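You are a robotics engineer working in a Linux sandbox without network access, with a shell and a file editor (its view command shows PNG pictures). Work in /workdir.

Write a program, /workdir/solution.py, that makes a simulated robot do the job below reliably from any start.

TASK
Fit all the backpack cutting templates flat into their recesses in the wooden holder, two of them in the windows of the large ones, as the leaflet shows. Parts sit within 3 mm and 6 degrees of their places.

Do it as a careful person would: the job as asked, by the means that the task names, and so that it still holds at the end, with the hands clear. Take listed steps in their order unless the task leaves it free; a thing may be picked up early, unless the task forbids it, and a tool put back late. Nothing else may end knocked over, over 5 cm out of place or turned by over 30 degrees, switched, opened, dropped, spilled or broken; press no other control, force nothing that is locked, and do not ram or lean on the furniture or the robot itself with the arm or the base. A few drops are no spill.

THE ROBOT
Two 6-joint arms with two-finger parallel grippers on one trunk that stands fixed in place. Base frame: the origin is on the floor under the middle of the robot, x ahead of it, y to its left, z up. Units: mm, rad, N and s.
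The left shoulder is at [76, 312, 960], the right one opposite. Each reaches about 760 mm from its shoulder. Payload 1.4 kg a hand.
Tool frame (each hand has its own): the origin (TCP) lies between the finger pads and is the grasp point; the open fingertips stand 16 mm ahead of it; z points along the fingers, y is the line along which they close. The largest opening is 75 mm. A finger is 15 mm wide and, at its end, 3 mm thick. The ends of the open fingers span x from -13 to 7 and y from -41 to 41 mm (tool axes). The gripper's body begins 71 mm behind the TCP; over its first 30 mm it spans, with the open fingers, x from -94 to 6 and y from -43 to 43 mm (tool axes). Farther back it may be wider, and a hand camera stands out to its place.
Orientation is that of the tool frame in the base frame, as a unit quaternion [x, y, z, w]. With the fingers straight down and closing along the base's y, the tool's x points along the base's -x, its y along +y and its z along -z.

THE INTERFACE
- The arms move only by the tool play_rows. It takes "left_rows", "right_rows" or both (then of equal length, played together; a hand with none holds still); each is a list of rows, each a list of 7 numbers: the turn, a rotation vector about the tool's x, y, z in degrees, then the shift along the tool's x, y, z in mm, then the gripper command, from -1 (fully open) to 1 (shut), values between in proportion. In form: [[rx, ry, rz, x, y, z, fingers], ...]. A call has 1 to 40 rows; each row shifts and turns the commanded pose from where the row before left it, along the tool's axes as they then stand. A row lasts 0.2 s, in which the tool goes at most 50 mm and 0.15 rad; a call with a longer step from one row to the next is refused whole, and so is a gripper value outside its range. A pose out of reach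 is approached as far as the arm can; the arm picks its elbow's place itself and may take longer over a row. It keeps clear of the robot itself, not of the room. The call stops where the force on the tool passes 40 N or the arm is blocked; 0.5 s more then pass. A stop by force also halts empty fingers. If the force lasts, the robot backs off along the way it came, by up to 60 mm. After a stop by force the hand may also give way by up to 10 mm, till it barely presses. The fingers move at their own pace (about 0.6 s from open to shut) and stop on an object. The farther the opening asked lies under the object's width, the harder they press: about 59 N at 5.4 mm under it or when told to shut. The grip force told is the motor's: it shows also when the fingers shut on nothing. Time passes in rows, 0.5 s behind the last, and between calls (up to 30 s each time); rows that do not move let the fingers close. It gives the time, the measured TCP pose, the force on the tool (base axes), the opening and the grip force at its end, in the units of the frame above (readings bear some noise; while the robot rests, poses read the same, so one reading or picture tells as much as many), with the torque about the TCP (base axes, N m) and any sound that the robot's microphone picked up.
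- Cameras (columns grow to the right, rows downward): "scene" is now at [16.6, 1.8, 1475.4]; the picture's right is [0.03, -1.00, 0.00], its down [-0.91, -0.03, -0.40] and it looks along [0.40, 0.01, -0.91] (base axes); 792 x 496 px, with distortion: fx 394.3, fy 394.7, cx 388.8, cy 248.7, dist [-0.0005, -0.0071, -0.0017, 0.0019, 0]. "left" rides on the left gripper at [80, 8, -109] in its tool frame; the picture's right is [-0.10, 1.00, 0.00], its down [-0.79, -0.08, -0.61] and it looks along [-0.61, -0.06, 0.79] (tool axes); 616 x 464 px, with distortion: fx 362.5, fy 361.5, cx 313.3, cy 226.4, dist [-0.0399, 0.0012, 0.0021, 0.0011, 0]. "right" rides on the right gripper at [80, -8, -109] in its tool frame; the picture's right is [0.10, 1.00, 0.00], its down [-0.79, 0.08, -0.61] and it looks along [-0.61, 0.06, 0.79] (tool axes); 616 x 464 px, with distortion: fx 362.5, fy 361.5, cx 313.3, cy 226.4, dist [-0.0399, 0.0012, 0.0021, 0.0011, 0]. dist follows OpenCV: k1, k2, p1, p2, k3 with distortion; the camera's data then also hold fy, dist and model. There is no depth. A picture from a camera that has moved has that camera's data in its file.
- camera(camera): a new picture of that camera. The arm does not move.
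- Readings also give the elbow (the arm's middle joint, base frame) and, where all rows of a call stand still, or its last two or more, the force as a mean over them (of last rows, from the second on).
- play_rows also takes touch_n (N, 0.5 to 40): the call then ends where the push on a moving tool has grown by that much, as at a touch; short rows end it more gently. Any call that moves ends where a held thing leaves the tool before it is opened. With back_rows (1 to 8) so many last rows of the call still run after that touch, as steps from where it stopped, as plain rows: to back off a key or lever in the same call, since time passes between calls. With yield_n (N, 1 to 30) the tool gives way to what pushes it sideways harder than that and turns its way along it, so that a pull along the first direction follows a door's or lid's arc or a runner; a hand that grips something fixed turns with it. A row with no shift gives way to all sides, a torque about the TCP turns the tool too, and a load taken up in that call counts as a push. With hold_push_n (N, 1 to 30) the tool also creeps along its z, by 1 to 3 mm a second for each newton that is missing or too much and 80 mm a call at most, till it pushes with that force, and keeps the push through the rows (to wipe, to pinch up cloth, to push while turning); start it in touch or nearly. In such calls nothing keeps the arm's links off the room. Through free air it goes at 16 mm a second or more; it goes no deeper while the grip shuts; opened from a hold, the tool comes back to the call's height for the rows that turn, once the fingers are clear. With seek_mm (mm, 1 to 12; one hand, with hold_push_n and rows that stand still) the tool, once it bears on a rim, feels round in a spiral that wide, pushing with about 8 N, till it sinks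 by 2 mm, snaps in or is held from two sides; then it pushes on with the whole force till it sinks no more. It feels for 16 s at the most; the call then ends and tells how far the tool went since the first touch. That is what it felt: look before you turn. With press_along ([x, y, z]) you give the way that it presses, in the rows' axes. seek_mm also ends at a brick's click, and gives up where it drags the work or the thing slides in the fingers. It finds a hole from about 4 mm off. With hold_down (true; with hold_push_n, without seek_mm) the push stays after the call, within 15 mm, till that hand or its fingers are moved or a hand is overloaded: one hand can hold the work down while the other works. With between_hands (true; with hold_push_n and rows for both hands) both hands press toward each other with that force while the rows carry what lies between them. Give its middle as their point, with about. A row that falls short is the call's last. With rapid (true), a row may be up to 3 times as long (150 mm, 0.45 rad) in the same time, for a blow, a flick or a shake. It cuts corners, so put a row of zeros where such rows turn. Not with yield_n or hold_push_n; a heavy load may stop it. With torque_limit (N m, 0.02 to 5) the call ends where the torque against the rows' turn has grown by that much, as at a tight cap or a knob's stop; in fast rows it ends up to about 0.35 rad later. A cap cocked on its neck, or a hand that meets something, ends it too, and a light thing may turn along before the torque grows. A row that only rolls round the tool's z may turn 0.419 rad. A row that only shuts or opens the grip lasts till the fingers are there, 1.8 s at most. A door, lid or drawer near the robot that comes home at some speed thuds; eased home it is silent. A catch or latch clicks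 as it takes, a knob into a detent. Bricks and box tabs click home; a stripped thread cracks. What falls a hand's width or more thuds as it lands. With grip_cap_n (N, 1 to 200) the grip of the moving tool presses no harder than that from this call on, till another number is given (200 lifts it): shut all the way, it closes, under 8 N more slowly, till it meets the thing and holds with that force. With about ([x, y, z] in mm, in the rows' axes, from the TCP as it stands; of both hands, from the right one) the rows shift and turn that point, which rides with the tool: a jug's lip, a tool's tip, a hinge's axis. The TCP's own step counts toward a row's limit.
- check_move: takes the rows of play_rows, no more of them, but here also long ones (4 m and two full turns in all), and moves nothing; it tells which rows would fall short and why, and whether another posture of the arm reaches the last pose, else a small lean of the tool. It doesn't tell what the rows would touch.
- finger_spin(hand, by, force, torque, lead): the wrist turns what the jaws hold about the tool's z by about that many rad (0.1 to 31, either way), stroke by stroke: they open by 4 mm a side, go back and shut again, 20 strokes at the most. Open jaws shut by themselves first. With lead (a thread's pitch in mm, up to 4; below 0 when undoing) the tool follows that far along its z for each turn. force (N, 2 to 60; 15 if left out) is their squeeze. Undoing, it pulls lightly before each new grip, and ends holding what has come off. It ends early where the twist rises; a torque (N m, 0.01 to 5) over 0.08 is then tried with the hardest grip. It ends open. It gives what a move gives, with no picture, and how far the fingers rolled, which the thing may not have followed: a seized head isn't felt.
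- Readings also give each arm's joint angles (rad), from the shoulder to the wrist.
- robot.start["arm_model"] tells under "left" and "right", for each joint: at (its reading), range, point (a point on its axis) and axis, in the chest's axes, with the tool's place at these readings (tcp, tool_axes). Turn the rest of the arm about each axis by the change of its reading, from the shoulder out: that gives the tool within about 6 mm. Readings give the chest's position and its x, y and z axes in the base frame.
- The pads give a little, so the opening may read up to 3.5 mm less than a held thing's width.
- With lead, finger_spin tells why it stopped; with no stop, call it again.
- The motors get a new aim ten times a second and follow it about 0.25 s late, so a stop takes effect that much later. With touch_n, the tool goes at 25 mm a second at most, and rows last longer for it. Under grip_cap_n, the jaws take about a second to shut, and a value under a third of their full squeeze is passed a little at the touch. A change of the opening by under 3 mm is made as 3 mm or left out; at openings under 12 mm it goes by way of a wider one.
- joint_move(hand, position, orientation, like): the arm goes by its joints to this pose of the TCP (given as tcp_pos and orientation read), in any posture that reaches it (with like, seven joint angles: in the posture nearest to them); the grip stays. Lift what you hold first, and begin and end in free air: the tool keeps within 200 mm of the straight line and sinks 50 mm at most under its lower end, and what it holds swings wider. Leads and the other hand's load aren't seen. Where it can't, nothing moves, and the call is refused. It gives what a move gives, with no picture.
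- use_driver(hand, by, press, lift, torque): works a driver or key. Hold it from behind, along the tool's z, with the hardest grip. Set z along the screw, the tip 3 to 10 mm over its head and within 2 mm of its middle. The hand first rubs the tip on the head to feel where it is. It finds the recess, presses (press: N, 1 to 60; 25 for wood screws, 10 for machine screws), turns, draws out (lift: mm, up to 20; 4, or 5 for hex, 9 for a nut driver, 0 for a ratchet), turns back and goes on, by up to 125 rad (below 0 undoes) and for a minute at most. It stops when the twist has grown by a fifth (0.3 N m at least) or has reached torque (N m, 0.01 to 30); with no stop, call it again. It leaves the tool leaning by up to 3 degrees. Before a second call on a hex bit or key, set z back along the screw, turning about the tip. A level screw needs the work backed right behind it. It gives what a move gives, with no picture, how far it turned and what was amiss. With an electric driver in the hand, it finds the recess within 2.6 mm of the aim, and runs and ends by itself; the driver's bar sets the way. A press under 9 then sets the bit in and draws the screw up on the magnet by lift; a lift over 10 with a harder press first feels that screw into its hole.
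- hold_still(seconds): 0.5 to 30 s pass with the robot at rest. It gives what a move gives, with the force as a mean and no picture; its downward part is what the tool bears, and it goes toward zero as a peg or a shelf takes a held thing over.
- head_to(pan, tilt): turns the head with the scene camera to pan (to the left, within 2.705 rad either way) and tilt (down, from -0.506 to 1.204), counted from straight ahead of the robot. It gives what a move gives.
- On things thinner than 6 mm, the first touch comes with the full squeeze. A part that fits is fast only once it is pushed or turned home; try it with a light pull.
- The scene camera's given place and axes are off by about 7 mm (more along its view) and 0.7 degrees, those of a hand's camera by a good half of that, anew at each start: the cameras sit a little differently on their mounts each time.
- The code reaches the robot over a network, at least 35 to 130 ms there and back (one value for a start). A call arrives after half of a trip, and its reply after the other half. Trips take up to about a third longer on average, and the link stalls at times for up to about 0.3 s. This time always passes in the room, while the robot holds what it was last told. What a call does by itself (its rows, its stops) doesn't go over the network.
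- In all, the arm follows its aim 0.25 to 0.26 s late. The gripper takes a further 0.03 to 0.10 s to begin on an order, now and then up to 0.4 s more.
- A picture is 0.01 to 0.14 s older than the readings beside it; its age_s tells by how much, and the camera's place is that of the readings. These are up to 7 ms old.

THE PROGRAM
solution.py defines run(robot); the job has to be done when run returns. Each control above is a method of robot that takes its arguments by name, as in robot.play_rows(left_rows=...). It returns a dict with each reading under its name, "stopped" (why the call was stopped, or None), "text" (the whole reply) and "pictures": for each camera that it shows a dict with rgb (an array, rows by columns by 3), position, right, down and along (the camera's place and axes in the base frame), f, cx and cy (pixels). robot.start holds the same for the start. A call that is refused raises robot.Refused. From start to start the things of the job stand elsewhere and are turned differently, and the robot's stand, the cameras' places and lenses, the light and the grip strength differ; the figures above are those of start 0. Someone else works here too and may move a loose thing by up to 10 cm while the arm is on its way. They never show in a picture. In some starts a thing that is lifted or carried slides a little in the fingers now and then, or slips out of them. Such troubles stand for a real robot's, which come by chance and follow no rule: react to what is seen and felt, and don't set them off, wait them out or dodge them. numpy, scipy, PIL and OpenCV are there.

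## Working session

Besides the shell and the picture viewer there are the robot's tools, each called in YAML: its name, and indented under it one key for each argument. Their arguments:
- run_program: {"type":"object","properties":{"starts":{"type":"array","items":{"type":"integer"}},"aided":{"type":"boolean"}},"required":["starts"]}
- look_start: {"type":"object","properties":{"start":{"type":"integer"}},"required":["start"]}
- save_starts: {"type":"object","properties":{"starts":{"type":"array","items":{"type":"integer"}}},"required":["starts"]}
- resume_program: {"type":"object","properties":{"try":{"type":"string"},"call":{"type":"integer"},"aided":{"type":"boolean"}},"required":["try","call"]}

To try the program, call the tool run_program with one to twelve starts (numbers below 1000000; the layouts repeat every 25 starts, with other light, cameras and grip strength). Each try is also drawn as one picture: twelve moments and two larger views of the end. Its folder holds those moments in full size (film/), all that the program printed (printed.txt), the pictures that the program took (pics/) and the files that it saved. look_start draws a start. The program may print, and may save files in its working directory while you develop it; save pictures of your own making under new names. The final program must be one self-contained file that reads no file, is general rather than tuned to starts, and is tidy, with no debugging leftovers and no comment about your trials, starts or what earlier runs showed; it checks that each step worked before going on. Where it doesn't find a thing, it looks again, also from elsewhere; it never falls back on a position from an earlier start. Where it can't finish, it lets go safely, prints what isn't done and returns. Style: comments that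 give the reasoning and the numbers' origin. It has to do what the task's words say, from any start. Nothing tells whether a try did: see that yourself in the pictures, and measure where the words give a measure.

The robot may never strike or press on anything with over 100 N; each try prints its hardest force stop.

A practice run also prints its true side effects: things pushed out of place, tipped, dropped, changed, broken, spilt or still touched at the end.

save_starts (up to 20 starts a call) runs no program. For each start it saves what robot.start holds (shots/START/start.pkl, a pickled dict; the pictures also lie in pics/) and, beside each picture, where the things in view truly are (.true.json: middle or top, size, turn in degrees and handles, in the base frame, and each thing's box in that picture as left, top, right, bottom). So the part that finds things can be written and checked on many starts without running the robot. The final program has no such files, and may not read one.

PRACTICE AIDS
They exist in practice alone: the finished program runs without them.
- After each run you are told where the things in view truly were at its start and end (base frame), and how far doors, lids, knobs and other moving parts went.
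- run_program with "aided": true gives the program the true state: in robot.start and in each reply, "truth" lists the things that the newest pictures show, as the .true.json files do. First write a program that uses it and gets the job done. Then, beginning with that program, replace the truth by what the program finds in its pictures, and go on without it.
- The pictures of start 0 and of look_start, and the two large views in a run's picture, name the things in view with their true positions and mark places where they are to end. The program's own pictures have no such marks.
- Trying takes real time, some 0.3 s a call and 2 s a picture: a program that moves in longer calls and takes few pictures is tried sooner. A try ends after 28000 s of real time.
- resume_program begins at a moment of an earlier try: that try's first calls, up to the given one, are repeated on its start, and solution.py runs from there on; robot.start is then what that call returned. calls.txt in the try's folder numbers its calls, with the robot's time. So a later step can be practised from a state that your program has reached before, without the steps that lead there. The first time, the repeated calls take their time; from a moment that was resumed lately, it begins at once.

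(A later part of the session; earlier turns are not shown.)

```bash
cd /workdir; cat src/p5_arm.py src/p6_find.py
```

```text
# -------------------------------------------------------------------------------------- the arms

WIDE_OPEN = 75.0


class Trouble(Exception):
    """A step did not work as planned."""


class Missing(Trouble):
    """A template has been sought everywhere in vain."""


class Arm:
    """One arm with its camera: where it truly is, and how to bring it where it should be.

    The readings differ from the truth by an offset in each joint and by a shift of the whole arm.
    Both are learnt from pictures of the holder.
    """

    ERRORS = np.r_[np.array([1, 1, 1, 4, 3, 4]) * DEG, spread(15, 1)]
    # How far a joint's command must lead before the joint overcomes its friction.
    DEAD_BAND = np.array([0.2, 0.75, 0.55, 0.3, 0.4, 0.35]) * DEG

    def __init__(self, robot, name, side):
        self.robot, self.name, self.side = robot, name, side
        self.read(robot.start)
        self.command, self.in_step, self.aperture = self.reading, False, WIDE_OPEN
        self.mount = inv(self.reading) @ View(robot.start["pictures"][name]).pose
        self.errors, self.doubt, self.sightings = np.zeros(12), np.diag(self.ERRORS ** 2), []
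        self.lead = np.stack([self.DEAD_BAND] * 2)
        self.held = self.in_hand = self.width = None
        self.parking = backward(side, shift(230, 500 * side, 985) @ DOWN)   # out of the scene camera's way

    def read(self, reply):
        self.joints = np.delete(reply[self.name + "_joint angles"], 2)
        self.reading = forward(self.side, self.joints)
        # The joints are told in steps of 0.1 degrees, the position more finely.
        self.finer = reply[self.name + "_tcp_pos"] - self.reading[:3, 3]
        self.reading[:3, 3] += self.finer
        self.opening = reply[self.name + "_width"]
        self.force = np.array(reply[self.name + "_ft_force"])

    # ---- calibration

    def base(self, errors):
        return shift(shoulder(self.side)) @ to_pose(errors[..., 6:]) @ shift(-shoulder(self.side))

    def tool_at(self, joints, errors=None):
        errors = self.errors if errors is None else errors
        return self.base(errors) @ forward(self.side, joints + errors[..., :6])

    def joints_for(self, tools):
        """Joint readings at which the tool truly is at these poses, and their margin to the limits."""
        true = backward(self.side, inv(self.base(self.errors)) @ tools)
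        return true - self.errors[:6], np.minimum(slack(true), slack(true - self.errors[:6]))

    @property
    def tool(self):
        return shift(self.finer) @ self.tool_at(self.joints)

    def learn(self, camera):
        """Add a camera pose measured on the holder, and solve for the arm's errors anew."""
        self.sightings.append((self.joints, shift(-self.finer) @ camera))
        joints, cameras = map(np.array, zip(*self.sightings))
        tools = cameras @ inv(self.mount)
        noise = spread(1.0, 0.2)   # play in the joints, which no reading shows
        for _ in range(4):
            trials = self.errors + np.r_[np.zeros((1, 12)), np.diag(self.ERRORS) * 1e-3]
            misses = (to_six(inv(tools) @ self.tool_at(joints, trials[:, None])) / noise).reshape(13, -1)
            slope = (misses[1:] - misses[0]) / (self.ERRORS[:, None] * 1e-3)
            weight = np.repeat(1 / (1 + (misses[0].reshape(-1, 6) ** 2).sum(1) / 50), 6)
            self.doubt = np.linalg.inv(slope * weight @ slope.T + firm(self.ERRORS))
            self.errors = self.errors - self.doubt @ (slope * weight @ misses[0] + firm(self.ERRORS) @ self.errors)

    def possible_cameras(self, count):
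        errors = RNG.multivariate_normal(self.errors, self.doubt, count)
        return self.tool_at(self.joints, errors) @ scatter(count, 1.5, 0.3) @ self.mount

    def look(self):
        view = View(self.robot.camera(camera=self.name)["pictures"][self.name])
        view.pose = self.tool @ self.mount
        return view

    def hide_hand(self, view):
        half = self.opening / 2 + 27
        carriage = grid((8, -94), (-half, half), (-62, -110))
        for body in [carriage] + [hull for half_finger in FINGER_HULLS for hull in both_fingers(half_finger, self.opening)]:
            view.hide(carry(inv(self.mount), body))
        return view

    # ---- motion

    def play(self, path, **options):
        """Command a row for each set of joint angles. Tells why the arm stopped early, if it did."""
        grip = float(np.clip(1 - 2 * self.aperture / WIDE_OPEN, -1, 1))
        poses = forward(self.side, np.array(path))
        for chunk in np.split(poses, range(40, len(poses), 40)):
            steps = to_six(inv(np.r_[self.command[None], chunk[:-1]]) @ chunk)
            rows = np.c_[steps[:, 3:] / DEG, steps[:, :3], np.full(len(chunk), grip)]
            reply = self.robot.play_rows(**{self.name + "_rows": rows.tolist()}, **options)
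            self.read(reply)
            self.reply = reply
            self.command = chunk[-1]
            stop = reply["stopped"] or ("out of reach" if "out of reach" in reply["text"] else None)
            if stop or "hold_push_n" in options:
                # The robot has changed its commanded pose, to somewhere near the measured one.
                self.command, self.in_step = self.reading, False
                return stop
        return None

    @property
    def aim(self):
        return backward(self.side, self.command)

    def between(self, start, end, speed):
        """Joint angles from after `start` to `end`, so that a row stays under `speed` mm and 0.12 rad."""
        line = forward(self.side, np.linspace(start, end, 21))
        steps = to_six(inv(line[:-1]) @ line[1:])
        rows = 20 * max(norm(steps[:, :3]).max() / speed, norm(steps[:, 3:]).max() / min(0.12, speed / 150))
        return list(np.linspace(start, end, int(rows) + 2)[1:])

    def jump(self, joints):
        """Go by the robot's own joint move, which also fixes the commanded pose anew."""
        T = forward(self.side, joints)
        self.read(self.robot.joint_move(hand=self.name, position=T[:3, 3].tolist(), like=np.insert(joints, 2, 0).tolist(),
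                                        orientation=Rotation.from_matrix(T[:3, :3]).as_quat().tolist()))
        self.command, self.in_step = T, True

    def shortfall(self, room, route):
        """By how much a route lacks room. Near its ends it may be as tight as they are; elsewhere it needs 25 mm."""
        tools = self.tool_at(np.array(route[:1] + [q for a, b in zip(route, route[1:]) for q in self.between(a, b, 8)]))
        free = np.minimum(*room.clearance(tools, max(self.opening, self.aperture)))
        if self.held:
            free = np.minimum(free, room.above(tools @ self.in_hand, self.held.points, room.far) + 8)
        wanted = [min(free[i], 20) - 3 + 0.25 * norm(tools[:, :3, 3] - tools[i, :3, 3]) for i in (0, -1)]
        return (np.minimum(np.minimum(*wanted), 25) - free).max()

    def travel(self, room, goal):
        """Go to joint angles by the lowest clear way: straight, or raised and drawn back at the ends."""
        if not self.in_step:
            self.jump(self.joints)
        start = self.aim
        raises = np.array([[0, 0, 0, 0, 0, 0], [0, -0.05, 0, 0.02, 0, 0], [0, -0.11, 0, 0.05, 0, 0],
                           [0, -0.2, 0.05, 0.05, 0, 0], [0, -0.35, 0.25, 0.05, 0, 0], [0, -0.65, 0.7, -0.1, 0, 0]])
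        tried = []
        for i, j in sorted(grid(*[np.arange(len(raises))] * 2), key=lambda ij: (max(ij), sum(ij))):
            up, over = np.clip([start + raises[i], goal + raises[j]], JOINT_LOW + 0.03, JOINT_HIGH - 0.03)
            route = [start] + [up] * min(i, 1) + [over] * min(j, 1) + [goal]
            tried.append((self.shortfall(room, route), route))
            if tried[-1][0] <= 0:
                break
        route = min(tried, key=lambda way: way[0])[1]
        path = [q for a, b in zip(route, route[1:]) for q in self.between(a, b, 30)]
        # Slow down at the end and lead by the dead band, so that the arm arrives and stays there.
        lead = self.DEAD_BAND * np.clip((goal - route[-2]) / (2 * DEG), -1, 1)
        last = path[-2] if len(path) > 1 else start
        stop = self.play(path[:-1] + [(last + 2 * goal) / 3, goal + lead, goal + lead, goal])
        if stop:
            raise Trouble(f"the {self.name} arm stopped on its way: {stop}")

    def glide(self, target, speed=8, learn=True):
        """A short straight move in which each joint is led by its dead band from the start."""
        now, goal = self.joints_for(np.array([self.tool, target]))[0]
        change = goal - now
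        way = (change > 0).astype(int), np.arange(6)
        moving = np.abs(change) > 0.05 * DEG
        lead = np.sign(change) * self.lead[way] * moving
        path = [now + lead * 0.7] + [q + lead for q in self.between(now, goal, speed)] + [goal + lead, goal]
        stop = self.play(self.between(self.aim, path[0], 30)[:-1] + path)
        if stop:
            raise Trouble(f"the {self.name} arm stopped: {stop}")
        if learn and self.in_step:
            short = (goal - self.joints_for(self.tool)[0]) * np.sign(change) * moving
            self.lead[way] = np.clip(self.lead[way] + 0.5 * short, 0.4 * self.DEAD_BAND, 1.7 * self.DEAD_BAND)

    def settle(self, target, mm, tries=4):
        for _ in range(tries):
            miss = to_six(inv(self.tool) @ target)
            if norm(miss[:3]) < mm and norm(miss[3:]) < mm * 0.5 * DEG:
                return
            self.glide(target)

    def grip(self, aperture, **options):
        self.aperture = aperture
        return self.play([self.aim], **options)


# ------------------------------------------------------------------------- finding the templates

# Two axes across the grey of log RGB. Shade moves a colour only a little in their plane.
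CHROMA = np.array([[1, -1, 0] / np.sqrt(2), [1, 1, -2] / np.sqrt(6)], "f4")
LYING_FLAT = firm(spread([15, 15, 2.5], [0.5, 0.5, 20]))
LYING_ANYHOW = firm(spread(10, 15))
SURE, LIKELY, FAINT = 0.62, 0.3, 0.2   # merits: beyond doubt, enough if two pictures agree, worth a look
FLAT_BONUS = 0.08   # a free fit has three more ways to please the picture than a flat one


def soften(image, sigma):
    """A wide blur, at a quarter of the size."""
    return blur(cv2.resize(image.astype("f4"), None, fx=0.25, fy=0.25, interpolation=cv2.INTER_AREA), sigma / 4)


class Finder:
    """Looks for templates anywhere in a hand camera's picture: by colour first, then by their edges."""

    def __init__(self, view, room, aim):
        self.view, self.room, self.aim, self.eye = view, room, aim, view.pose[:3, 3]
        self.scale = view.picture["f"] / norm(self.eye - aim)   # pixels per mm
        smooth = blur(view.solid, 1.2)
        self.grey, chroma = smooth.mean(2), smooth @ CHROMA.T
        # Board and table are grey, so their tint is that of the light and the camera.
        uv = view.pixels(room.plain)
        uv = uv[sample(view.free, uv) > 0.99]
        self.chroma = chroma - (np.median(sample(chroma, uv), 0) if len(uv) > 20 else 0)

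    def tint(self, t):
        """For each pixel, how well it suits the template's plate (0 to 1)."""
        if t.colour in (WHITE, BLACK):
            shade = self.grey - np.log(110) if t.colour == WHITE else np.log(190) - self.grey
            return (np.clip(3 - norm(self.chroma) / 0.1, 0, 1) * np.clip(shade / 0.3, 0, 1)).astype("f4")
        hue, strength = t.colour
        along, across = np.moveaxis(self.chroma @ rot(2, hue * DEG)[:2, :2] / strength, -1, 0)
        return (np.clip(2 * (along - 2 * np.abs(across)), 0, 1) * np.clip(4.5 - 2 * along, 0, 1)).astype("f4")

    def on_ground(self, uv):
        ray = self.view.ray(uv)
        for level in self.room.levels:
            spot = self.eye + ray * (level + PLATE - self.eye[2]) / min(ray[2], -0.1)
            if self.room.height(spot) > level - 1:
                break
        return spot

    def spots(self, t, tint):
        """Places on the ground where the template may be, the likeliest first."""
        view, size = self.view, t.size * self.scale
        if t.colour in (WHITE, BLACK):
            # Board and table are as white and as black, but only a thing has edges that run all ways.
            edge = np.clip(view.contrast / 0.05 - 0.4, 0, 1) * cv2.erode(view.free, disc(7))
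            clue = soften(edge, 8 * self.scale) - norm(soften(view.grain * edge[..., None], 8 * self.scale))
            clue *= soften(tint * view.free, 8 * self.scale) * soften(norm(self.chroma) < 0.2, 8 * self.scale) ** 2
        else:
            clue = soften(tint * view.free, size / 2.5) - soften(tint * view.free, size)
        peaks = np.argwhere((clue == cv2.dilate(clue, disc(size / 4))) & (clue > max(0.03, 0.25 * clue.max())))
        return [self.on_ground(peak[::-1] * 4 + 1.5) for peak in peaks[np.argsort(-clue[tuple(peaks.T)])]]

    def laid(self, t, attitudes, spot):
        """Poses, in the camera's frame, that rest on the ground about in line with `spot`."""
        aside = at_height(RNG.normal(size=(len(attitudes), 2)), 0)
        rays = spot + aside * t.size / 4 - self.eye
        ground = self.room.height(spot + aside[::-1] * t.size / 2)
        offset = attitudes[:, :3, :3] @ t.middle
        height = ground + offset[:, 2] - carry(attitudes, t.points[t.hull.vertices])[..., 2].min(1)
        where = self.eye + rays * ((height - self.eye[2]) / rays[:, 2])[:, None]
        return inv(self.view.pose) @ shift(where - offset) @ attitudes

    def coloured(self, t, T, tint):
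        uv = self.view.project(carry(T, t.inner))
        seen = sample(self.view.free, uv)
        return (sample(tint, uv) * seen).sum(1) / (0.8 * seen.sum(1) + 0.2 * len(t.inner))

    def varied(self, t, poses, count, flat):
        """Offspring of good poses: slid, tilted or turned round, since a fit can catch on half the edges."""
        mm, degrees = ([t.size / 6] * 2 + [0], [0, 0, 6]) if flat else ([t.size / 6] * 2 + [3], [18, 18, 10])
        turns = [rot(2, np.pi), rot(2, np.pi / 2)] + ([] if flat else [rot(0, np.pi), rot(1, np.pi)])
        turns = np.array(turns + [np.eye(4)] * 5)
        moves = turns[RNG.integers(len(turns), size=count)] @ scatter(count, mm, degrees)
        return poses[np.arange(count) % len(poses)] @ shift(t.middle) @ moves @ shift(-t.middle)

    def judge(self, t, tint):
        def merit(T, share, visible):
            # A quarter of any edges are met by chance; the more are met beyond that, the surer the pose.
            poses = self.view.pose @ T
            gap = self.room.above(poses, t.points[t.hull.vertices], self.room.ground)
            likely = np.where(lean(poses) > 155 * DEG, 0.5, 1) / (1 + (gap / 12) ** 4)
            on_holder = self.room.height(poses[:, :3, 3]) > self.room.levels[0] - 1
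            if on_holder.any():
                likely[on_holder] *= np.clip(self.view.score(T[on_holder], t.marks, 3, 1.0)[0] / 0.2 - 0.75, 0, 1)
            return (share - 0.25) / 0.75 * visible / 0.55 * np.minimum(0.4 + self.coloured(t, T, tint), 1) * likely
        return merit

    def breed(self, t, guesses, flat, tint):
        view, prior, judge = self.view, LYING_FLAT if flat else LYING_ANYHOW, self.judge(t, tint)
        poses, merits = np.zeros((0, 4, 4)), np.zeros(0)
        for _ in range(3 if flat else 4):
            fitted, gained = view.sift(guesses, guesses, t.edges, prior, (8, 8, 5, 3), 4.0, judge)
            poses, merits = np.r_[poses, fitted], np.r_[merits, gained]
            order = np.argsort(-merits)[:60]
            marks = carry(poses[order], [(0, 0, 0), (0, 0, KNOB_TOP)])
            twin = np.tril(norm(marks[:, None] - marks).max(-1) < 3, -1).any(1)
            order = order[~twin][:12]
            poses, merits = poses[order], merits[order]
            guesses = self.varied(t, poses[:8], 64 if flat else 200, flat)
        T, merit = view.best_fit(poses, t.edges, prior, judge=judge)
        return view.pose @ T, merit + FLAT_BONUS * flat

    def search(self, t, radius, lowest=0):
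        """The best pose within `radius` of the aim, and its merit. `lowest` 1 leaves the holder out."""
        tint, neutral = self.tint(t), t.colour in (WHITE, BLACK)
        spots = [s for s in self.spots(t, tint) if self.room.may_lie(s) and norm(s - self.aim) < radius
                 and self.room.height(s) < self.room.levels[lowest] + 1]
        found = [(None, 0.0)]
        for flat in (True, False):
            for spot in spots[:4 if neutral else 3]:
                attitudes = rot(2, RNG.uniform(0, 2 * np.pi, 1500)) if flat else t.attitudes(3000)
                guesses = self.laid(t, attitudes, spot)
                if not neutral:
                    colour = self.coloured(t, guesses, tint)
                    if colour.max() < 0.4:
                        continue
                    guesses = guesses[np.argsort(-colour)]
                found.append(self.breed(t, guesses[:200 if flat else 600], flat, tint))
                if flat and found[-1][1] > SURE:
                    return found[-1]
        return max(found, key=lambda f: f[1])

    def check(self, t, pose):
        """Fit a pose known from another picture, to within the error of the arms: pose and merit."""
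        flat = lean(pose) < 3 * DEG
        deviations = spread([4, 4, 2.5], [0.5, 0.5, 3]) if flat else spread(3.5, 4)
        T = inv(self.view.pose) @ pose
        guesses = T @ to_pose(RNG.normal(size=(120, 6)) * deviations)
        T, merit = self.view.best_fit(guesses, t.edges, firm(deviations), T, judge=self.judge(t, self.tint(t)))
        return self.view.pose @ T, merit + FLAT_BONUS * flat
```

```bash
cd /workdir; cat src/p7_plan.py
```

```text
# -------------------------------------------------------------------------------------- planning
# Costs share one scale: 1 is a joint 0.1 rad from its limit, or a hand that leans by 25 degrees.

APPROACH, LIFT = 40.0, 32.0   # straight runs to a grasp and up from it; the lift clears other knobs
SPARE = 16.0                  # how much wider than their load the fingers open
REGRASP_COST = 2.5
TOPPLED = 70 * DEG            # a plate that leans more than this rests on its knob


def hand_clears(t, grasps, width):
    """Whether the hand, opened a little, stays 2 mm off the template's plate and knob."""
    points = carry(grasps, np.concatenate(hand_clouds(width + 5)))
    hit = np.abs(points[..., 2] - PLATE / 2) < PLATE / 2 + 2.2
    hit[hit] = t.covers(points[hit][:, :2], 2)
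    hit |= (norm(points[..., :2]) < KNOB_RADIUS + 2) & (np.abs(points[..., 2] - KNOB_TOP / 2) < KNOB_TOP / 2 + 2)
    return ~hit.any(1)


def grasps_of(t):
    """Ways to hold a template: tool poses in its frame, the widths between the pads, and costs."""
    # The pads meet a thing 7 mm from their ends, or 4 mm where it lies too low for that.
    turn, pitch, shallow = grid(np.arange(0, 360, 7.5) * DEG, np.arange(-120, 121, 7.5) * DEG, (0, 1)).T
    hands = rot(1, -pitch) @ DOWN @ shift(-1, 0, -9 - 3.5 * shallow)
    found, left = [], np.ones(len(turn), bool)
    for height in (15.8, 17.0, 18.2, 19.4, 20.6):   # on the knob, as low as the plate lets the fingers go
        poses = shift(0, 0, height) @ rot(2, turn) @ hands
        good = left.copy()
        good[left] = hand_clears(t, poses[left], 2 * KNOB_RADIUS)
        found.append((poses[good], 2 * KNOB_RADIUS, 0.25 * (height - 15.8) + 1.5 * shallow[good]))
        left &= ~good
    # A toppled template may also be taken by two parallel edges of its plate.
    for out in t.outline.out:
        ends = (t.rim @ out).min(), (t.rim @ out).max()
        if (t.outline.out @ out).min() < -0.999 and np.ptp(ends) < WIDE_OPEN - 2 * SPARE:
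            for aside in (-4, 0, 4):
                pads = rot(2, np.arctan2(*out[::-1]) - np.pi / 2) @ shift(aside, np.mean(ends), PLATE / 2)
                poses = pads @ hands[turn == 0]
                good = hand_clears(t, poses, np.ptp(ends))
                found.append((poses[good], np.ptp(ends), 0.5 + abs(aside) / 8 + shallow[turn == 0][good]))
    return (np.concatenate([f[0] for f in found]), np.concatenate([np.full(len(f[0]), f[1]) for f in found]),
            np.concatenate([f[2] for f in found]))


def strain(arm, tools):
    """The cost of working at tool poses. Near its limits an arm is coarse and has no room to correct."""
    margin = arm.joints_for(tools)[1]
    near = margin > 0.06
    for way in (shift(0, 0, LIFT) @ tools[near], tools[near] @ shift(0, 0, -APPROACH)):
        margin[near] = np.minimum(margin[near], arm.joints_for(way)[1] + 0.02)
    return np.where(margin > 0.06, 0.1 / np.maximum(margin, 0.06), np.inf)


def low_view(arm, tools, least):
    """The cost of a camera that looks at the fingertips from less than `least` above the level."""
    sight = unit(tools[:, :3, :3] @ (arm.mount[:3, 3] - [0, 0, 9]))
    return (np.maximum(least - np.arcsin(sight[:, 2]), 0) / (10 * DEG)) ** 2


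class Planner:
    """Chooses for one template the arm, the grasp, and whether to set it down on the way."""

    def __init__(self, arms, room, t, seat):
        self.arms, self.room, self.t = arms, room, t
        self.seats = seat @ rot(2, 2 * np.pi * np.arange(t.turns) / t.turns)
        t.grasps = t.grasps or grasps_of(t)
        self.grasps, self.widths, self.costs = t.grasps
        self.to_seat = {arm: self.seating(arm, self.grasps, self.widths).min(0) for arm in arms}
        self.flat_places = self.toppled_places = None

    def work(self, arm, tools, widths):
        """Strain, and a cost for little room. The fingertips may just touch, the rest keeps 5 mm off."""
        cost = strain(arm, tools)
        for width in np.unique(widths):
            these = np.isfinite(cost) & (widths == width)
            tips, rest = np.minimum(*(self.room.clearance(tools[these] @ shift(0, 0, -back), width + SPARE)
                                      for back in (0, APPROACH / 2)))
            cost[these] += np.where((tips > -1) & (rest > 5), np.exp(-tips / 2) + 3 * np.exp(-rest / 6), np.inf)
        return cost

    def taking(self, arm, tools, widths):
        return self.work(arm, tools, widths) + low_view(arm, tools, 22 * DEG)

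    def seating(self, arm, grasps, widths):
        """Costs by seat and grasp. Aiming at a recess needs a steeper view than taking a knob."""
        costs = np.array([self.work(arm, seat @ grasps, widths) for seat in self.seats])
        return costs + ((np.pi - lean(grasps)) / (27 * DEG)) ** 2 + low_view(arm, grasps, 33 * DEG)

    def rated(self, poses, finishing, count):
        """Resting places with the cost of going on from each, given each arm's costs after a grasp."""
        poses = RNG.permutation(poses)[:count]
        onward = np.full(len(poses), np.inf)
        for arm in self.arms:
            costs = finishing[arm] + self.costs
            for i in np.argsort(costs)[:60]:
                if np.isfinite(costs[i]):
                    tools = poses @ self.grasps[i]
                    onward = np.minimum(onward, costs[i] + strain(arm, tools) + low_view(arm, tools, 22 * DEG))
        # The plain board is a better ground than the holder with its recesses.
        onward += self.room.height(poses[:, :3, 3]) > self.room.board[2, 3] + 1
        best = np.argsort(onward)[:count // 2]
        return poses[best], onward[best]

    def releases(self, arm, grasps, widths, before, places, may_tilt):
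        """For each grasp the best way found to set the template down: cost, pose let go in, pose at rest.

        If the hand can't lean far enough, it lets go with the plate tilted on an edge, by up to 40
        degrees. That is short of the template's balance, so it settles flat.
        """
        places, onward = places
        result = np.full(len(grasps), np.inf), np.zeros((len(grasps), 4, 4)), np.zeros((len(grasps), 4, 4))
        usable = np.flatnonzero(np.isfinite(before))
        if len(usable) and len(places):
            i, j = RNG.choice(usable, 60000), RNG.integers(len(places), size=60000)
            away = unit(grasps[:, :2, 2])
            edge = rot(2, np.arctan2(*away.T[::-1])) @ shift((away @ self.t.rim.T).max(1), 0, 0)
            tilt = np.clip(np.pi - lean(grasps)[i] - RNG.uniform(20, 60, len(i)) * DEG, 0, 40 * DEG) * may_tilt
            poses = places[j] @ edge[i] @ rot(1, tilt) @ inv(edge)[i]
            costs = REGRASP_COST + before[i] + onward[j] + (tilt / (25 * DEG)) ** 2
            order = np.argsort(costs + strain(arm, poses @ grasps[i]))[:5000]
            costs[order] += self.work(arm, poses[order] @ grasps[i[order]], widths[i[order]])
            order = order[np.argsort(-costs[order])]
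            for out, values in zip(result, (costs[order], poses[order], places[j[order]])):
                out[i[order]] = values
        return result

    def laying_flat(self, arm, grasps, widths, before):
        if self.flat_places is None:
            self.flat_places = self.rated(self.room.resting_places(self.t, np.eye(4)), self.to_seat, 4000)
        return self.releases(arm, grasps, widths, before, self.flat_places, True)

    def moving_toppled(self, arm, grasps, widths, before):
        """Like laying_flat, but the template stays toppled, where a better grasp can reach it."""
        if self.toppled_places is None:
            attitude = shift(-self.t.pose[:3, 3]) @ self.t.pose
            lying = shift(0, 0, -carry(attitude, self.t.points)[:, 2].min()) @ attitude @ self.grasps
            tips, rest = (carry(lying, cloud)[..., 2].min(1) for cloud in hand_clouds(2 * KNOB_RADIUS + SPARE))
            clear = np.where((tips > 0) & (rest > 8), np.exp(-tips / 2), np.inf)
            finishing = {a: self.laying_flat(a, self.grasps, self.widths, clear)[0] for a in self.arms}
            self.toppled_places = self.rated(self.room.resting_places(self.t, attitude), finishing, 4000)
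        return self.releases(arm, grasps, widths, before, self.toppled_places, False)

    def detours(self):
        """The ways to set the template down, each with the least that it can cost."""
        ways = [(self.laying_flat, REGRASP_COST + 1), (self.moving_toppled, 2 * REGRASP_COST + 3)]
        return ways if lean(self.t.pose) > TOPPLED else ways[:1]

    def pick(self):
        """Arm, grasp and width for the template as it lies. Tool poses that have failed count against."""
        tools = self.t.pose @ self.grasps
        again = sum(3 * (norm(tools[:, :3, :3] - T[:3, :3]).max(1) < 0.3) for T in self.t.failures)
        taking = {arm: self.taking(arm, tools, self.widths) + self.costs + again for arm in self.arms}
        costs = np.array([taking[arm] + self.to_seat[arm] for arm in self.arms])
        for way, least in self.detours():
            if costs.min() > least:
                costs = np.minimum(costs, [way(arm, self.grasps, self.widths, taking[arm])[0] for arm in self.arms])
        if not np.isfinite(costs.min()):
            raise Trouble("no grasp reaches it")
        which, i = np.unravel_index(costs.argmin(), costs.shape)
        self.debug = costs.min()
        return self.arms[which], self.grasps[i], self.widths[i]

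    def put(self, arm, may_seat):
        """For the grasp in hand: the turn in which to seat it, or else the poses of its setting down."""
        held = arm, inv(arm.in_hand)[None], np.array([arm.width])
        costs = self.seating(*held)[:, 0] + (0 if may_seat else np.inf)
        best = costs.min(), rot(2, 2 * np.pi * costs.argmin() / self.t.turns), None
        for way, least in self.detours():
            if best[0] > least:
                cost, release, rest = (a[0] for a in way(*held, np.zeros(1)))
                if cost < best[0]:
                    best = cost, None, (release, rest)
        if not np.isfinite(best[0]):
            raise Trouble("there is no place to put it")
        return best[1:]
```

```bash
cd /workdir; cat src/p8_job.py; cat dev/debug.py
```

```text
# --------------------------------------------------------------------------------------- the job

GRIP_FORCE = 25    # holds a knob firmly, yet lets a plate right itself when it is pressed home
PRESS_FORCE = 8
HOLDER_SEEN = 0.45  # the share of the holder's edges that must be met; chance meets about a quarter


def level(T):
    return shift(T[:3, 3]) @ rot(2, heading(T))


def apart(t, a, b):
    """The farthest that a point of the template lies from its twin in another pose."""
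    return norm(carry(a, t.points) - carry(b, t.points)).max()


def nearest_twin(t, pose, to):
    """Of the poses that look alike, because the outline is symmetric, the one nearest to another."""
    return min((pose @ rot(2, 2 * np.pi * k / t.turns) for k in range(t.turns)), key=lambda T: apart(t, T, to))


class Job:
    def __init__(self, robot):
        self.robot = robot
        self.templates = make_templates()
        self.holder = Holder(self.templates)
        self.arms = [Arm(robot, "left", 1), Arm(robot, "right", -1)]
        self.board = self.leaflet = self.busy = None

    def room(self, without=None):
        loose = [t for t in self.templates if t is not without and not any(arm.held is t for arm in self.arms)]
        return Room(self.holder, self.board, self.leaflet, loose)

    def use(self, arm):
        """Only one arm is over the table at a time; None parks both."""
        if self.busy and self.busy is not arm:
            self.busy.travel(self.room(), self.busy.parking)
        self.busy = arm

    # ---- the holder, which is the reference for everything else

    def move_holder(self, pose):
        for t in self.templates:
            if t.seated:
                t.pose = pose @ inv(self.holder.pose) @ t.pose
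        self.holder.pose = pose

    def overview(self):
        """Find the holder with the scene camera, and the first time also the board and the leaflet."""
        self.use(None)
        x, y, z, turn = grid(np.arange(320, 720, 18.0), np.arange(-320, 321, 18.0), (745, 785, 825),
                             np.arange(0, 360, 12) * DEG).T
        for pan, tilt in ((0, 1.0), (0.3, 0.85), (-0.3, 0.85)):
            self.robot.head_to(pan=pan, tilt=tilt)
            view = View(self.robot.camera(camera="scene")["pictures"]["scene"], thinnest=1)
            guesses = search_holder(view, self.holder, inv(view.pose) @ shift(x, y, z) @ rot(2, turn),
                                    to_six(scatter(1000, [15, 15, 25], [0, 0, 8])))
            T, score = view.best_fit(guesses[:6], self.holder.edges, firm(spread([20, 20, 15], [0.7, 0.7, 10])), step=3)
            log("overview", score, sixd(view.pose @ T))
            if score > HOLDER_SEEN:
                break
        else:
            raise Trouble("the holder is not in sight")
        self.move_holder(level(view.pose @ T))
        if self.board is None:
            view.pose = self.holder.pose @ inv(T)
            view.hide(carry(T, at_height(self.holder.outline.sample(10)[0], 0)), 4)
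            under = self.holder.pose @ shift(0, 0, -HOLDER_HEIGHT)
            board, score = view.refit(sheet_edges(BOARD_SIZE), under, under @ scatter(600, [50, 30, 0.5], [0.1, 0.1, 6]), 600)
            self.board = level(board)
            upright = shift(0, 0, -BOARD_HEIGHT) @ rot(0, np.pi / 2 - LEAFLET_LEAN) @ shift(0, LEAFLET_SIZE[1] / 2, 0)
            foot = self.board @ shift(0, BOARD_SIZE[1] / 2 + 25, 0)
            leaflet, share = view.refit(sheet_edges(LEAFLET_SIZE), foot @ upright,
                                        foot @ scatter(600, [80, 15, 1], [0.5, 0.1, 2]) @ upright, 600)
            self.leaflet = level(leaflet @ inv(upright))
            log("board", score, sixd(inv(self.holder.pose) @ self.board), "leaflet", share, sixd(inv(self.board) @ self.leaflet))

    def fit_holder(self, arm, view, doubt):
        """The holder's pose in a hand's picture, or None. `doubt` are random moves that it may have made."""
        expected = self.holder.pose
        possible = view.pose @ inv(arm.possible_cameras(len(doubt))) @ expected @ doubt
        pose, score = view.refit(self.holder.edges, expected, possible, 12, step=3)
        if score < HOLDER_SEEN + 0.1:
            errors = to_six(inv(expected) @ possible)
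            guesses = search_holder(view, self.holder, inv(view.pose) @ possible, errors)
            T, wider = view.best_fit(guesses, self.holder.edges, np.linalg.inv(np.cov(errors.T)),
                                     inv(view.pose) @ expected, step=3)
            log("  wide holder", score, wider)
            pose, score = max((pose, score), (view.pose @ T, wider), key=lambda found: found[1])
        log("  holder", round(score, 2), sixd(inv(expected) @ pose))
        return pose if score > HOLDER_SEEN else None

    def register(self, arm, view):
        """Correct a picture's place by the holder in it; if the holder has been moved, follow it."""
        unmasked = view.free.copy()
        for t in self.templates:
            if t.seated:
                view.hide(carry(inv(view.pose) @ t.pose, t.knob_points))
        pose = self.fit_holder(arm, view, scatter(4000, [3, 3, 1], [0.1, 0.1, 0.7]))
        view.free = unmasked
        if pose is None:
            before = self.holder.pose
            self.overview()
            raise Trouble(f"the holder was sought anew, {norm((self.holder.pose - before)[:3, 3]):.0f} mm from its place")
        if norm((pose - self.holder.pose)[:2, 3]) > 7 or abs(heading(inv(pose) @ self.holder.pose)) > 2 * DEG:
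            self.move_holder(shift(*pose[:2, 3], self.holder.pose[2, 3]) @ rot(2, heading(pose)))
        view.pose = self.holder.pose @ inv(pose) @ view.pose

    def calibrate(self, arm):
        """Look at the holder from postures as unlike as possible, beginning high above it."""
        nominal, mounts = arm.mount, []
        postures = [(60, 0, 15, 190), (110, -70, 10, 150), (90, 70, 10, 150), (0, 0, 45, 150), (150, 0, -5, 130),
                    (120, -30, 20, 190), (60, 30, 30, 190)]
        for along, swing, tilt, distance in postures:
            spot = self.holder.pose[:3, 3] + [-10, arm.side * along, 0]
            view = self.look_at(spot, swing, tilt, distance, arm)
            mount, score = find_mount(View(view.picture), nominal, arm.opening)
            log("  mount", score, sixd(inv(nominal) @ mount))
            if score > 0.4:
                mounts.append(to_six(inv(nominal) @ mount))
                arm.mount = nominal @ to_pose(np.median(mounts, 0))
            pose = self.fit_holder(arm, view, scatter(6000, 0.5, 0.1))
            if pose is not None:
                arm.learn(self.holder.pose @ inv(pose) @ view.pose)
            if len(arm.sightings) >= 5:
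                break
        log("calibrated", arm.name, arm.errors[:6] / DEG, arm.errors[6:9])
        if len(arm.sightings) < 3:
            raise Trouble(f"the {arm.name} hand's camera does not find the holder")

    # ---- looking for templates

    def look_at(self, spot, swing=0, tilt=0, distance=140, arm=None):
        """A picture of a spot, with the hand swung and tilted by about so many degrees."""
        arm = arm or self.arms[int(spot[1] < 0)]
        self.use(arm)
        room = self.room()
        yaw, pitch, extra = grid(np.arange(-90, 91, 10) * DEG, np.arange(-15, 66, 5) * DEG, (0, 50, 100, 200)).T
        azimuth = np.arctan2(*(spot - shoulder(arm.side))[1::-1])
        tools = shift(spot) @ rot(2, azimuth + yaw) @ rot(1, -pitch) @ DOWN @ shift(10, 0, -distance - extra)
        joints, margin = arm.joints_for(tools)
        cost = np.abs(yaw / DEG - swing) + 2 * np.abs(pitch / DEG - tilt) + extra
        cost[(margin < 0.08) | (np.minimum(*room.clearance(tools, WIDE_OPEN)) < 40)] = np.inf
        if not np.isfinite(cost.min()):
            raise Trouble("a place is out of the cameras' reach")
        arm.aperture = WIDE_OPEN
        arm.travel(room, joints[cost.argmin()])
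        return arm.hide_hand(arm.look())

    def study(self, t, spot):
        """Look at a spot from several sides, till the pictures agree on how the template lies there."""
        finders, poses = [], []
        for swing, tilt in ((0, 0), (60, 20), (-60, 20), (0, 35)):
            finders.append(Finder(self.look_at(spot, swing, tilt, 115), self.room(t), spot))
            pose, merit = finders[-1].search(t, 70)
            log("  study", t.name, round(merit, 2), pose is not None and (sixd(pose)[:3], round(lean(pose) / DEG)))
            if merit > FAINT:
                poses.append(pose)
            if merit > SURE and lean(pose) < 3 * DEG:
                t.pose = pose
                return True
            if len(finders) > 1 and not poses:
                return False
            if len(finders) > 1:
                checks = max(([finder.check(t, pose) for finder in finders] for pose in poses),
                             key=lambda fits: sum(merit for _, merit in fits))
                checks.sort(key=lambda fit: -fit[1])
                log("  agree", [round(m, 2) for _, m in checks], [round(lean(p) / DEG) for p, _ in checks])
                if checks[1][1] > LIKELY + 0.1 * (len(finders) == 2) - 0.05 * (len(finders) == 4):
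                    t.pose = checks[0][0] @ to_pose(to_six(inv(checks[0][0]) @ checks[1][0]) / 2)
                    return True
        return False

    def spots(self, columns, rows):
        """Places on the ground, given in the board's frame."""
        room = self.room()
        spots = carry(self.board, at_height(grid(columns, rows), 0))
        return [at_height(spot[:2], room.height(spot)) for spot in spots if room.may_lie(spot)]

    def survey(self):
        """Take stock: go over both ends of the board, and look closer at what one picture leaves in doubt."""
        for side in (1, -1):
            hunches = []
            for spot in self.spots((275 * side,), (-110, 0, 110)) + self.spots((410 * side,), (110, 0, -110)):
                finder = Finder(self.look_at(spot), self.room(), spot)
                for t in self.templates:
                    if t.pose is None:
                        pose, merit = finder.search(t, 150, lowest=1)
                        log("  survey", t.name, round(merit, 2), round(lean(pose) / DEG)) if pose is not None else 0
                        if merit > SURE and lean(pose) < 3 * DEG:
                            t.pose = pose
                        elif merit > FAINT:
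                            hunches.append((merit, t, carry(pose, t.middle[None])[0]))
            for merit, t, spot in sorted(hunches, key=lambda hunch: -hunch[0]):
                if t.pose is None and all(norm(spot - hint) > 40 for hint in t.hints):
                    t.hints.append(spot)
        for t in self.templates:
            if t.pose is None and t.hints:
                self.study(t, t.hints[0])

    def find(self, t):
        """Look where the template is likeliest, then everywhere, nearest first."""
        centre = t.hints[0] if t.hints else self.holder.pose[:3, 3]
        studied = t.hints[:3]
        if any(self.study(t, spot) for spot in studied):
            return
        for spot in sorted(self.spots(np.arange(-560, 561, 140), (-130, -20, 90, 200)), key=lambda s: norm(s - centre)):
            pose, merit = Finder(self.look_at(spot), self.room(), spot).search(t, 170)
            log("  find", t.name, spot, round(merit, 2))
            if merit > FAINT:
                spot = carry(pose, t.middle[None])[0]
                if merit > LIKELY + 0.1 or all(norm(spot - old) > 30 for old in studied):
                    studied.append(spot)
                    if self.study(t, spot):
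                        return
        raise Missing("it is nowhere to be seen")

    def lose(self, t, spot, why):
        t.pose, t.seated, t.hints = None, False, [spot]
        raise Trouble(why)

    # ---- taking a template

    def look_again(self, arm, t):
        """From just over the template, see whether it still lies as thought."""
        spot = carry(t.pose, t.middle[None])[0]
        finder = Finder(arm.hide_hand(arm.look()), self.room(t), spot)
        pose, merit = finder.check(t, t.pose)
        other, better = finder.search(t, 150) if merit < SURE + 0.1 else (None, 0)
        log("  again", round(merit, 2), sixd(inv(t.pose) @ pose), round(better, 2),
            other is not None and sixd(inv(t.pose) @ nearest_twin(t, other, pose)))
        if better > max(merit + 0.1, FAINT):
            if better < SURE and apart(t, nearest_twin(t, other, pose), pose) > 10:
                self.lose(t, carry(other, t.middle[None])[0], "it lies otherwise than thought")
            pose = nearest_twin(t, other, pose)
        elif merit < FAINT:
            self.lose(t, spot, "it is no longer there")
        t.pose = pose

    def see_load(self, arm, view):
        """Measure how the held template sits in the fingers, and mask it in the picture."""
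        t, tool = arm.held, view.pose @ inv(arm.mount)
        if arm.opening < arm.width - 4:
            raise Trouble("it slipped out of the fingers")
        pads, fits = shift(0, 0, 9), []
        for size in (1, 5):   # The pads fix three ways of moving; in the others it may also have slid.
            slid = pads @ scatter(200, [1.2 * size, 0.5, 1.2 * size], [0.5, 1.2 * size, 0.5]) @ inv(pads)
            spun = scatter(200, 0, [0, 0, 2.5 * size])
            fits.append(view.refit(t.edges, tool @ arm.in_hand, tool @ slid @ arm.in_hand @ spun, 16 if size == 1 else 200))
        pose, score = fits[int(fits[1][1] > fits[0][1] + 0.08)]
        log("  held", [round(f[1], 2) for f in fits], sixd(inv(tool @ arm.in_hand) @ pose), arm.opening)
        arm.in_hand = inv(tool) @ pose
        view.hide(carry(inv(arm.mount) @ arm.in_hand, t.points))
        return score

    def pick(self, t):
        planner = Planner(self.arms, self.room(t), t, self.holder.pose @ t.seat)
        arm, grasp, width = planner.pick()
        log("pick", t.name, arm.name, round(planner.debug, 1), "pitch", round(np.arctan2(-grasp[2, 0], -grasp[2, 2]) / DEG), width, round(lean(t.pose) / DEG))
        self.use(arm)
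        planned, arm.aperture = t.pose, width + SPARE + 8
        t.failures.append(planned @ grasp)
        arm.travel(self.room(), arm.joints_for(planned @ grasp @ shift(0, 0, -APPROACH))[0])
        self.look_again(arm, t)
        if apart(t, planned, t.pose) > 14:
            t.failures.pop()
            return
        arm.aperture = width + SPARE
        arm.glide(t.pose @ grasp @ shift(0, 0, -APPROACH / 2))
        arm.glide(t.pose @ grasp)
        arm.settle(t.pose @ grasp, 1.5, 2)
        # Closing centres the thing and squares it to the pads; the rest of the miss stays.
        miss = to_six(inv(arm.tool) @ t.pose @ grasp)
        arm.grip(0, grip_cap_n=GRIP_FORCE)
        log("  grip", miss / K6, arm.opening)
        if abs(arm.opening - width + 0.5) > 3.5:
            self.let_go(arm, width)
            raise Trouble("the fingers missed it")
        arm.held, arm.width, arm.in_hand = t, width, to_pose(miss * [1, 0, 1, 0, 1, 0]) @ inv(grasp)
        taken = arm.tool
        arm.glide(shift(0, 0, LIFT) @ taken)
        if self.see_load(arm, arm.hide_hand(arm.look())) < 0.25:
            arm.glide(taken, learn=False)
            self.let_go(arm, width)
            self.lose(t, taken[:3, 3], "it does not sit in the fingers as planned")
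        t.failures.pop()

    def let_go(self, arm, width):
        """Ease off, open, and draw the fingers back along their length."""
        arm.play(arm.between(arm.aim, arm.joints, 8))
        arm.grip(max(width, arm.opening) + SPARE)
        arm.held = None
        arm.glide(arm.tool @ shift(0, 0, -APPROACH), learn=False)

    # ---- putting it down

    def observe(self, arm, t, turn):
        """From one picture: the held template's pose, and its seat's. Both are true relative to each other."""
        view = arm.hide_hand(arm.look())
        self.see_load(arm, view)
        self.register(arm, view)
        return view, view.pose @ inv(arm.mount) @ arm.in_hand, self.seat_in(view, t) @ turn

    def seat_in(self, view, t):
        """A template's seat. A window shifts with the play of the panel that it is cut in."""
        if not t.host:
            return self.holder.pose @ t.seat
        home = self.holder.pose @ t.host.seat
        pose, score = view.refit(t.host.top_edges, home, home @ scatter(100, [0.6, 0.6, 0.1], [0.05, 0.05, 0.5]), 8)
        log("  host", round(score, 2), sixd(inv(home) @ pose))
        return pose @ inv(t.host.seat) @ t.seat

    def stands_out(self, view, t, pose, seat):
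        """By how many mm the template's rim, as seen from the camera, lies outside its recess.

        A picture tells heights poorly, but a plate that is not sunk is seen shifted against the recess.
        """
        eye = carry(inv(seat), view.pose[None, :3, 3])
        rim = carry(inv(seat) @ pose, at_height(t.rim, PLATE))
        outside = [t.outline.outside((eye + (rim - eye) * (z - eye[:, 2:]) / (rim - eye)[:, 2:])[:, :2]).max()
                   for z in PLATE + np.array([-0.7, 0, 0.7])]
        return max(min(outside) - GAP, rim[:, 2].mean() - PLATE - 3.5)

    def bring(self, arm, pose, target):
        """The tool pose that takes the held template from a seen pose to a target in the same picture."""
        return arm.tool @ arm.in_hand @ inv(pose) @ target @ inv(arm.in_hand)

    def insert(self, arm, t, turn):
        """Line the template up just over its recess and lower it; if it lands on the rim, feel for the way in."""
        seat = self.holder.pose @ t.seat @ turn
        arm.travel(self.room(), arm.joints_for(shift(0, 0, LIFT) @ seat @ inv(arm.in_hand))[0])
        view, pose, seat = self.observe(arm, t, turn)
        for attempt in range(3):
            for _ in range(3):
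                ready = seat @ shift(0, 0, PLATE + 3)
                arm.settle(self.bring(arm, pose, ready), 0.5)
                view, pose, seat = self.observe(arm, t, turn)
                miss = carry(inv(seat) @ pose, at_height(t.rim, 0)) - at_height(t.rim, PLATE + 3)
                log("  ready", sixd(inv(seat) @ pose), round(norm(miss[:, :2]).max(), 1))
                if norm(miss[:, :2]).max() < 0.9 and np.abs(miss[:, 2]).max() < 2.5:
                    break
            arm.glide(self.bring(arm, pose, seat @ shift(0, 0, -2)), 4, learn=False)
            for felt in (False, True):
                if felt:
                    down = arm.reading[2, :3] * -1
                    arm.play([arm.aim] * 2, hold_push_n=PRESS_FORCE, seek_mm=3, press_along=down.tolist())
                    log("  seek", arm.reply["text"].split("head pan")[-1][20:200].replace("\n", " "))
                view, pose, seat = self.observe(arm, t, turn)
                log("  down", sixd(inv(seat) @ pose), round(self.stands_out(view, t, pose, seat), 2))
                if self.stands_out(view, t, pose, seat) < 0.6:
                    t.pose = pose
                    return True
            arm.glide(shift(0, 0, LIFT / 2) @ arm.tool, learn=False)
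            arm.jump(arm.joints)
            view, pose, seat = self.observe(arm, t, turn)
        arm.glide(shift(0, 0, LIFT / 2) @ arm.tool)
        return False

    def inspect(self, view, t):
        """Whether the template lies flush in its recess; notes where it is if it doesn't."""
        seat = nearest_twin(t, self.seat_in(view, t), t.pose)
        sunk, score = view.refit(t.top_edges, seat, seat @ scatter(200, [0.8, 0.8, 0.5], [0.5, 0.5, 1.5]), 12)
        free, better = view.refit(t.top_edges, seat, seat @ shift(0, 0, 3) @ scatter(200, 4, 5), 200)
        pose = free if better > score + 0.06 else sunk
        marks = view.score((inv(view.pose) @ pose)[None], t.marks, 1.5)[0][0]
        out = self.stands_out(view, t, pose, seat)
        log("  inspect", t.name, round(score, 2), round(better, 2), "marks", round(marks, 2), sixd(inv(seat) @ sunk), sixd(inv(seat) @ free), round(out, 2))
        t.seated = out < 0.8 and marks > 0.12
        t.pose = seat if t.seated else pose
        return t.seated

    def put(self, arm, may_seat):
        t = arm.held
        self.use(arm)
        turn, stopover = Planner(self.arms, self.room(), t, self.holder.pose @ t.seat).put(arm, may_seat)
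        if stopover:
            release, rest = stopover
            log("set down", sixd(inv(self.board) @ rest), round(lean(release) / DEG))
            arm.travel(self.room(), arm.joints_for(shift(0, 0, LIFT) @ release @ inv(arm.in_hand))[0])
            self.see_load(arm, arm.hide_hand(arm.look()))
            # Going 2 mm too low makes sure of the touch; the soft arm then presses with a few newtons.
            arm.glide(shift(0, 0, 12) @ release @ inv(arm.in_hand))
            arm.glide(shift(0, 0, -2) @ release @ inv(arm.in_hand), 5, learn=False)
            t.pose = rest
            self.let_go(arm, arm.width)
        elif self.insert(arm, t, turn):
            self.let_go(arm, arm.width)
            view = arm.hide_hand(arm.look())
            self.register(arm, view)
            if not self.inspect(view, t):
                raise Trouble("it did not stay in its recess")
        else:
            t.failures.append(arm.tool)
            self.put(arm, False)

    # ---- the whole

    def back_off(self):
        """After a trouble: note what has left the fingers, and get the hand into free air."""
        arm = self.busy
        if arm:
            if arm.held and arm.opening < arm.width - 4:
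                arm.held.pose, arm.held.hints = None, [at_height(arm.tool[:2, 3], self.board[2, 3])]
                arm.held = None
            if np.minimum(*self.room().clearance(arm.tool, arm.opening)) < 20:
                if not arm.held:
                    arm.grip(max(arm.aperture, 2 * KNOB_RADIUS + SPARE))
                arm.play(arm.between(arm.aim, arm.joints + [0, -0.07, 0, 0.04, 0, 0], 8))

    def fit(self, t, steps):
        """Find, take and put the template, again and again, till it is seated or the steps are used up."""
        for step in range(steps + 3):
            holding = [arm for arm in self.arms if arm.held]
            if t.seated or (step >= steps and not holding):
                return
            try:
                if holding:
                    self.put(holding[0], step <= steps)
                elif t.pose is None:
                    self.find(t)
                else:
                    self.pick(t)
            except (Trouble, self.robot.Refused) as trouble:
                print(f"{t.name}: {trouble}")
                self.back_off()
                if isinstance(trouble, Missing):
                    return

    def final_check(self):
        """Look at every seated template once more, from a side from which it was not put in."""
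        for t in self.templates:
            if t.seated:
                spot = carry(t.pose, t.middle[None])[0]
                for swing in (50, -50):
                    arm = self.arms[int(spot[1] < 0)]
                    view = self.look_at(spot, swing * arm.side, 15, 110, arm)
                    self.register(arm, view)
                    if self.inspect(view, t):
                        break

    def run(self):
        for arm in self.arms:
            arm.jump(arm.parking)
        self.overview()
        for arm in self.arms:
            self.calibrate(arm)
        self.survey()
        for _ in range(3):
            for t in self.templates:
                if not t.seated and (not t.host or t.host.seated):
                    self.fit(t, 14)
            self.final_check()
            if all(t.seated for t in self.templates):
                break
        self.use(None)


def run(robot):
    job = Job(robot)
    try:
        job.run()
    except (Trouble, robot.Refused) as trouble:
        print(f"Stopped: {trouble}")
    left = [t.name for t in job.templates if not t.seated]
    print("Not in place: " + ", ".join(left) if left else "All templates are in place.")


# ---- development only
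import builtins as _b, pickle, time, traceback
np.set_printoptions(precision=2, suppress=True, linewidth=200, legacy="1.25")
K6 = np.array([1, 1, 1, DEG, DEG, DEG])
def sixd(T): return to_six(T) / K6
_out = open('out.txt', 'w'); _t0 = time.time(); _state = dict(t=0, pics=0, calls=0); _LOG = []
def log(*a): _b.print(f"[{_state['calls']} {_state['t']:.0f}s p{_state['pics']}]", *a, file=_out, flush=True)
def print(*a): log('PRINT', *a); _b.print(*a)
class Spy:
    def __init__(s, r): s.r = r; s.start = r.start; s.Refused = r.Refused
    def __getattr__(s, n):
        def f(**k):
            r = getattr(s.r, n)(**k); _state['calls'] += 1; _state['t'] = r.get('time_s', _state['t']); _state['pics'] += n == 'camera'
            if n == 'camera': _state['truth'] = r.get('truth')
            extra = r['text'].split('head pan')[-1].split('\n', 1)[1:]
            if r.get('stopped') or (n != 'camera' and 'sound' in r['text']): log('  STOP/SOUND', n, r.get('stopped'), r['text'][:200].split('time_s')[0], extra)
            return r
        return f
_look = Arm.look
def _spy_look(a):
    v = _look(a); j = _state['job']
    _LOG.append(dict(n=_state['pics'], h=a.name, pic=v.picture, pose=v.pose, mount=a.mount, opening=a.opening, joints=a.joints, errors=a.errors, doubt=a.doubt, finer=a.finer, held=a.held and a.held.name, in_hand=a.in_hand, width=a.width,
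                     holder=j.holder.pose, board=j.board, leaflet=j.leaflet, parts=[(t.pose, t.seated) for t in j.templates], truth=_state.get('truth')))
    return v
Arm.look = _spy_look
_init = Job.__init__
def _spy_init(j, r): _state['job'] = j; _init(j, r)
Job.__init__ = _spy_init
_run = run
def run(robot):
    try: _run(Spy(robot))
    except Exception: print(traceback.format_exc()[-1500:])
    finally:
        for e in _LOG: e['pic'] = dict(e['pic'], rgb=cv2.imencode('.png', e['pic']['rgb'])[1])
        pickle.dump(_LOG, open('log.pkl', 'wb')); log('real', time.time() - _t0, 'cpu', time.process_time())
```

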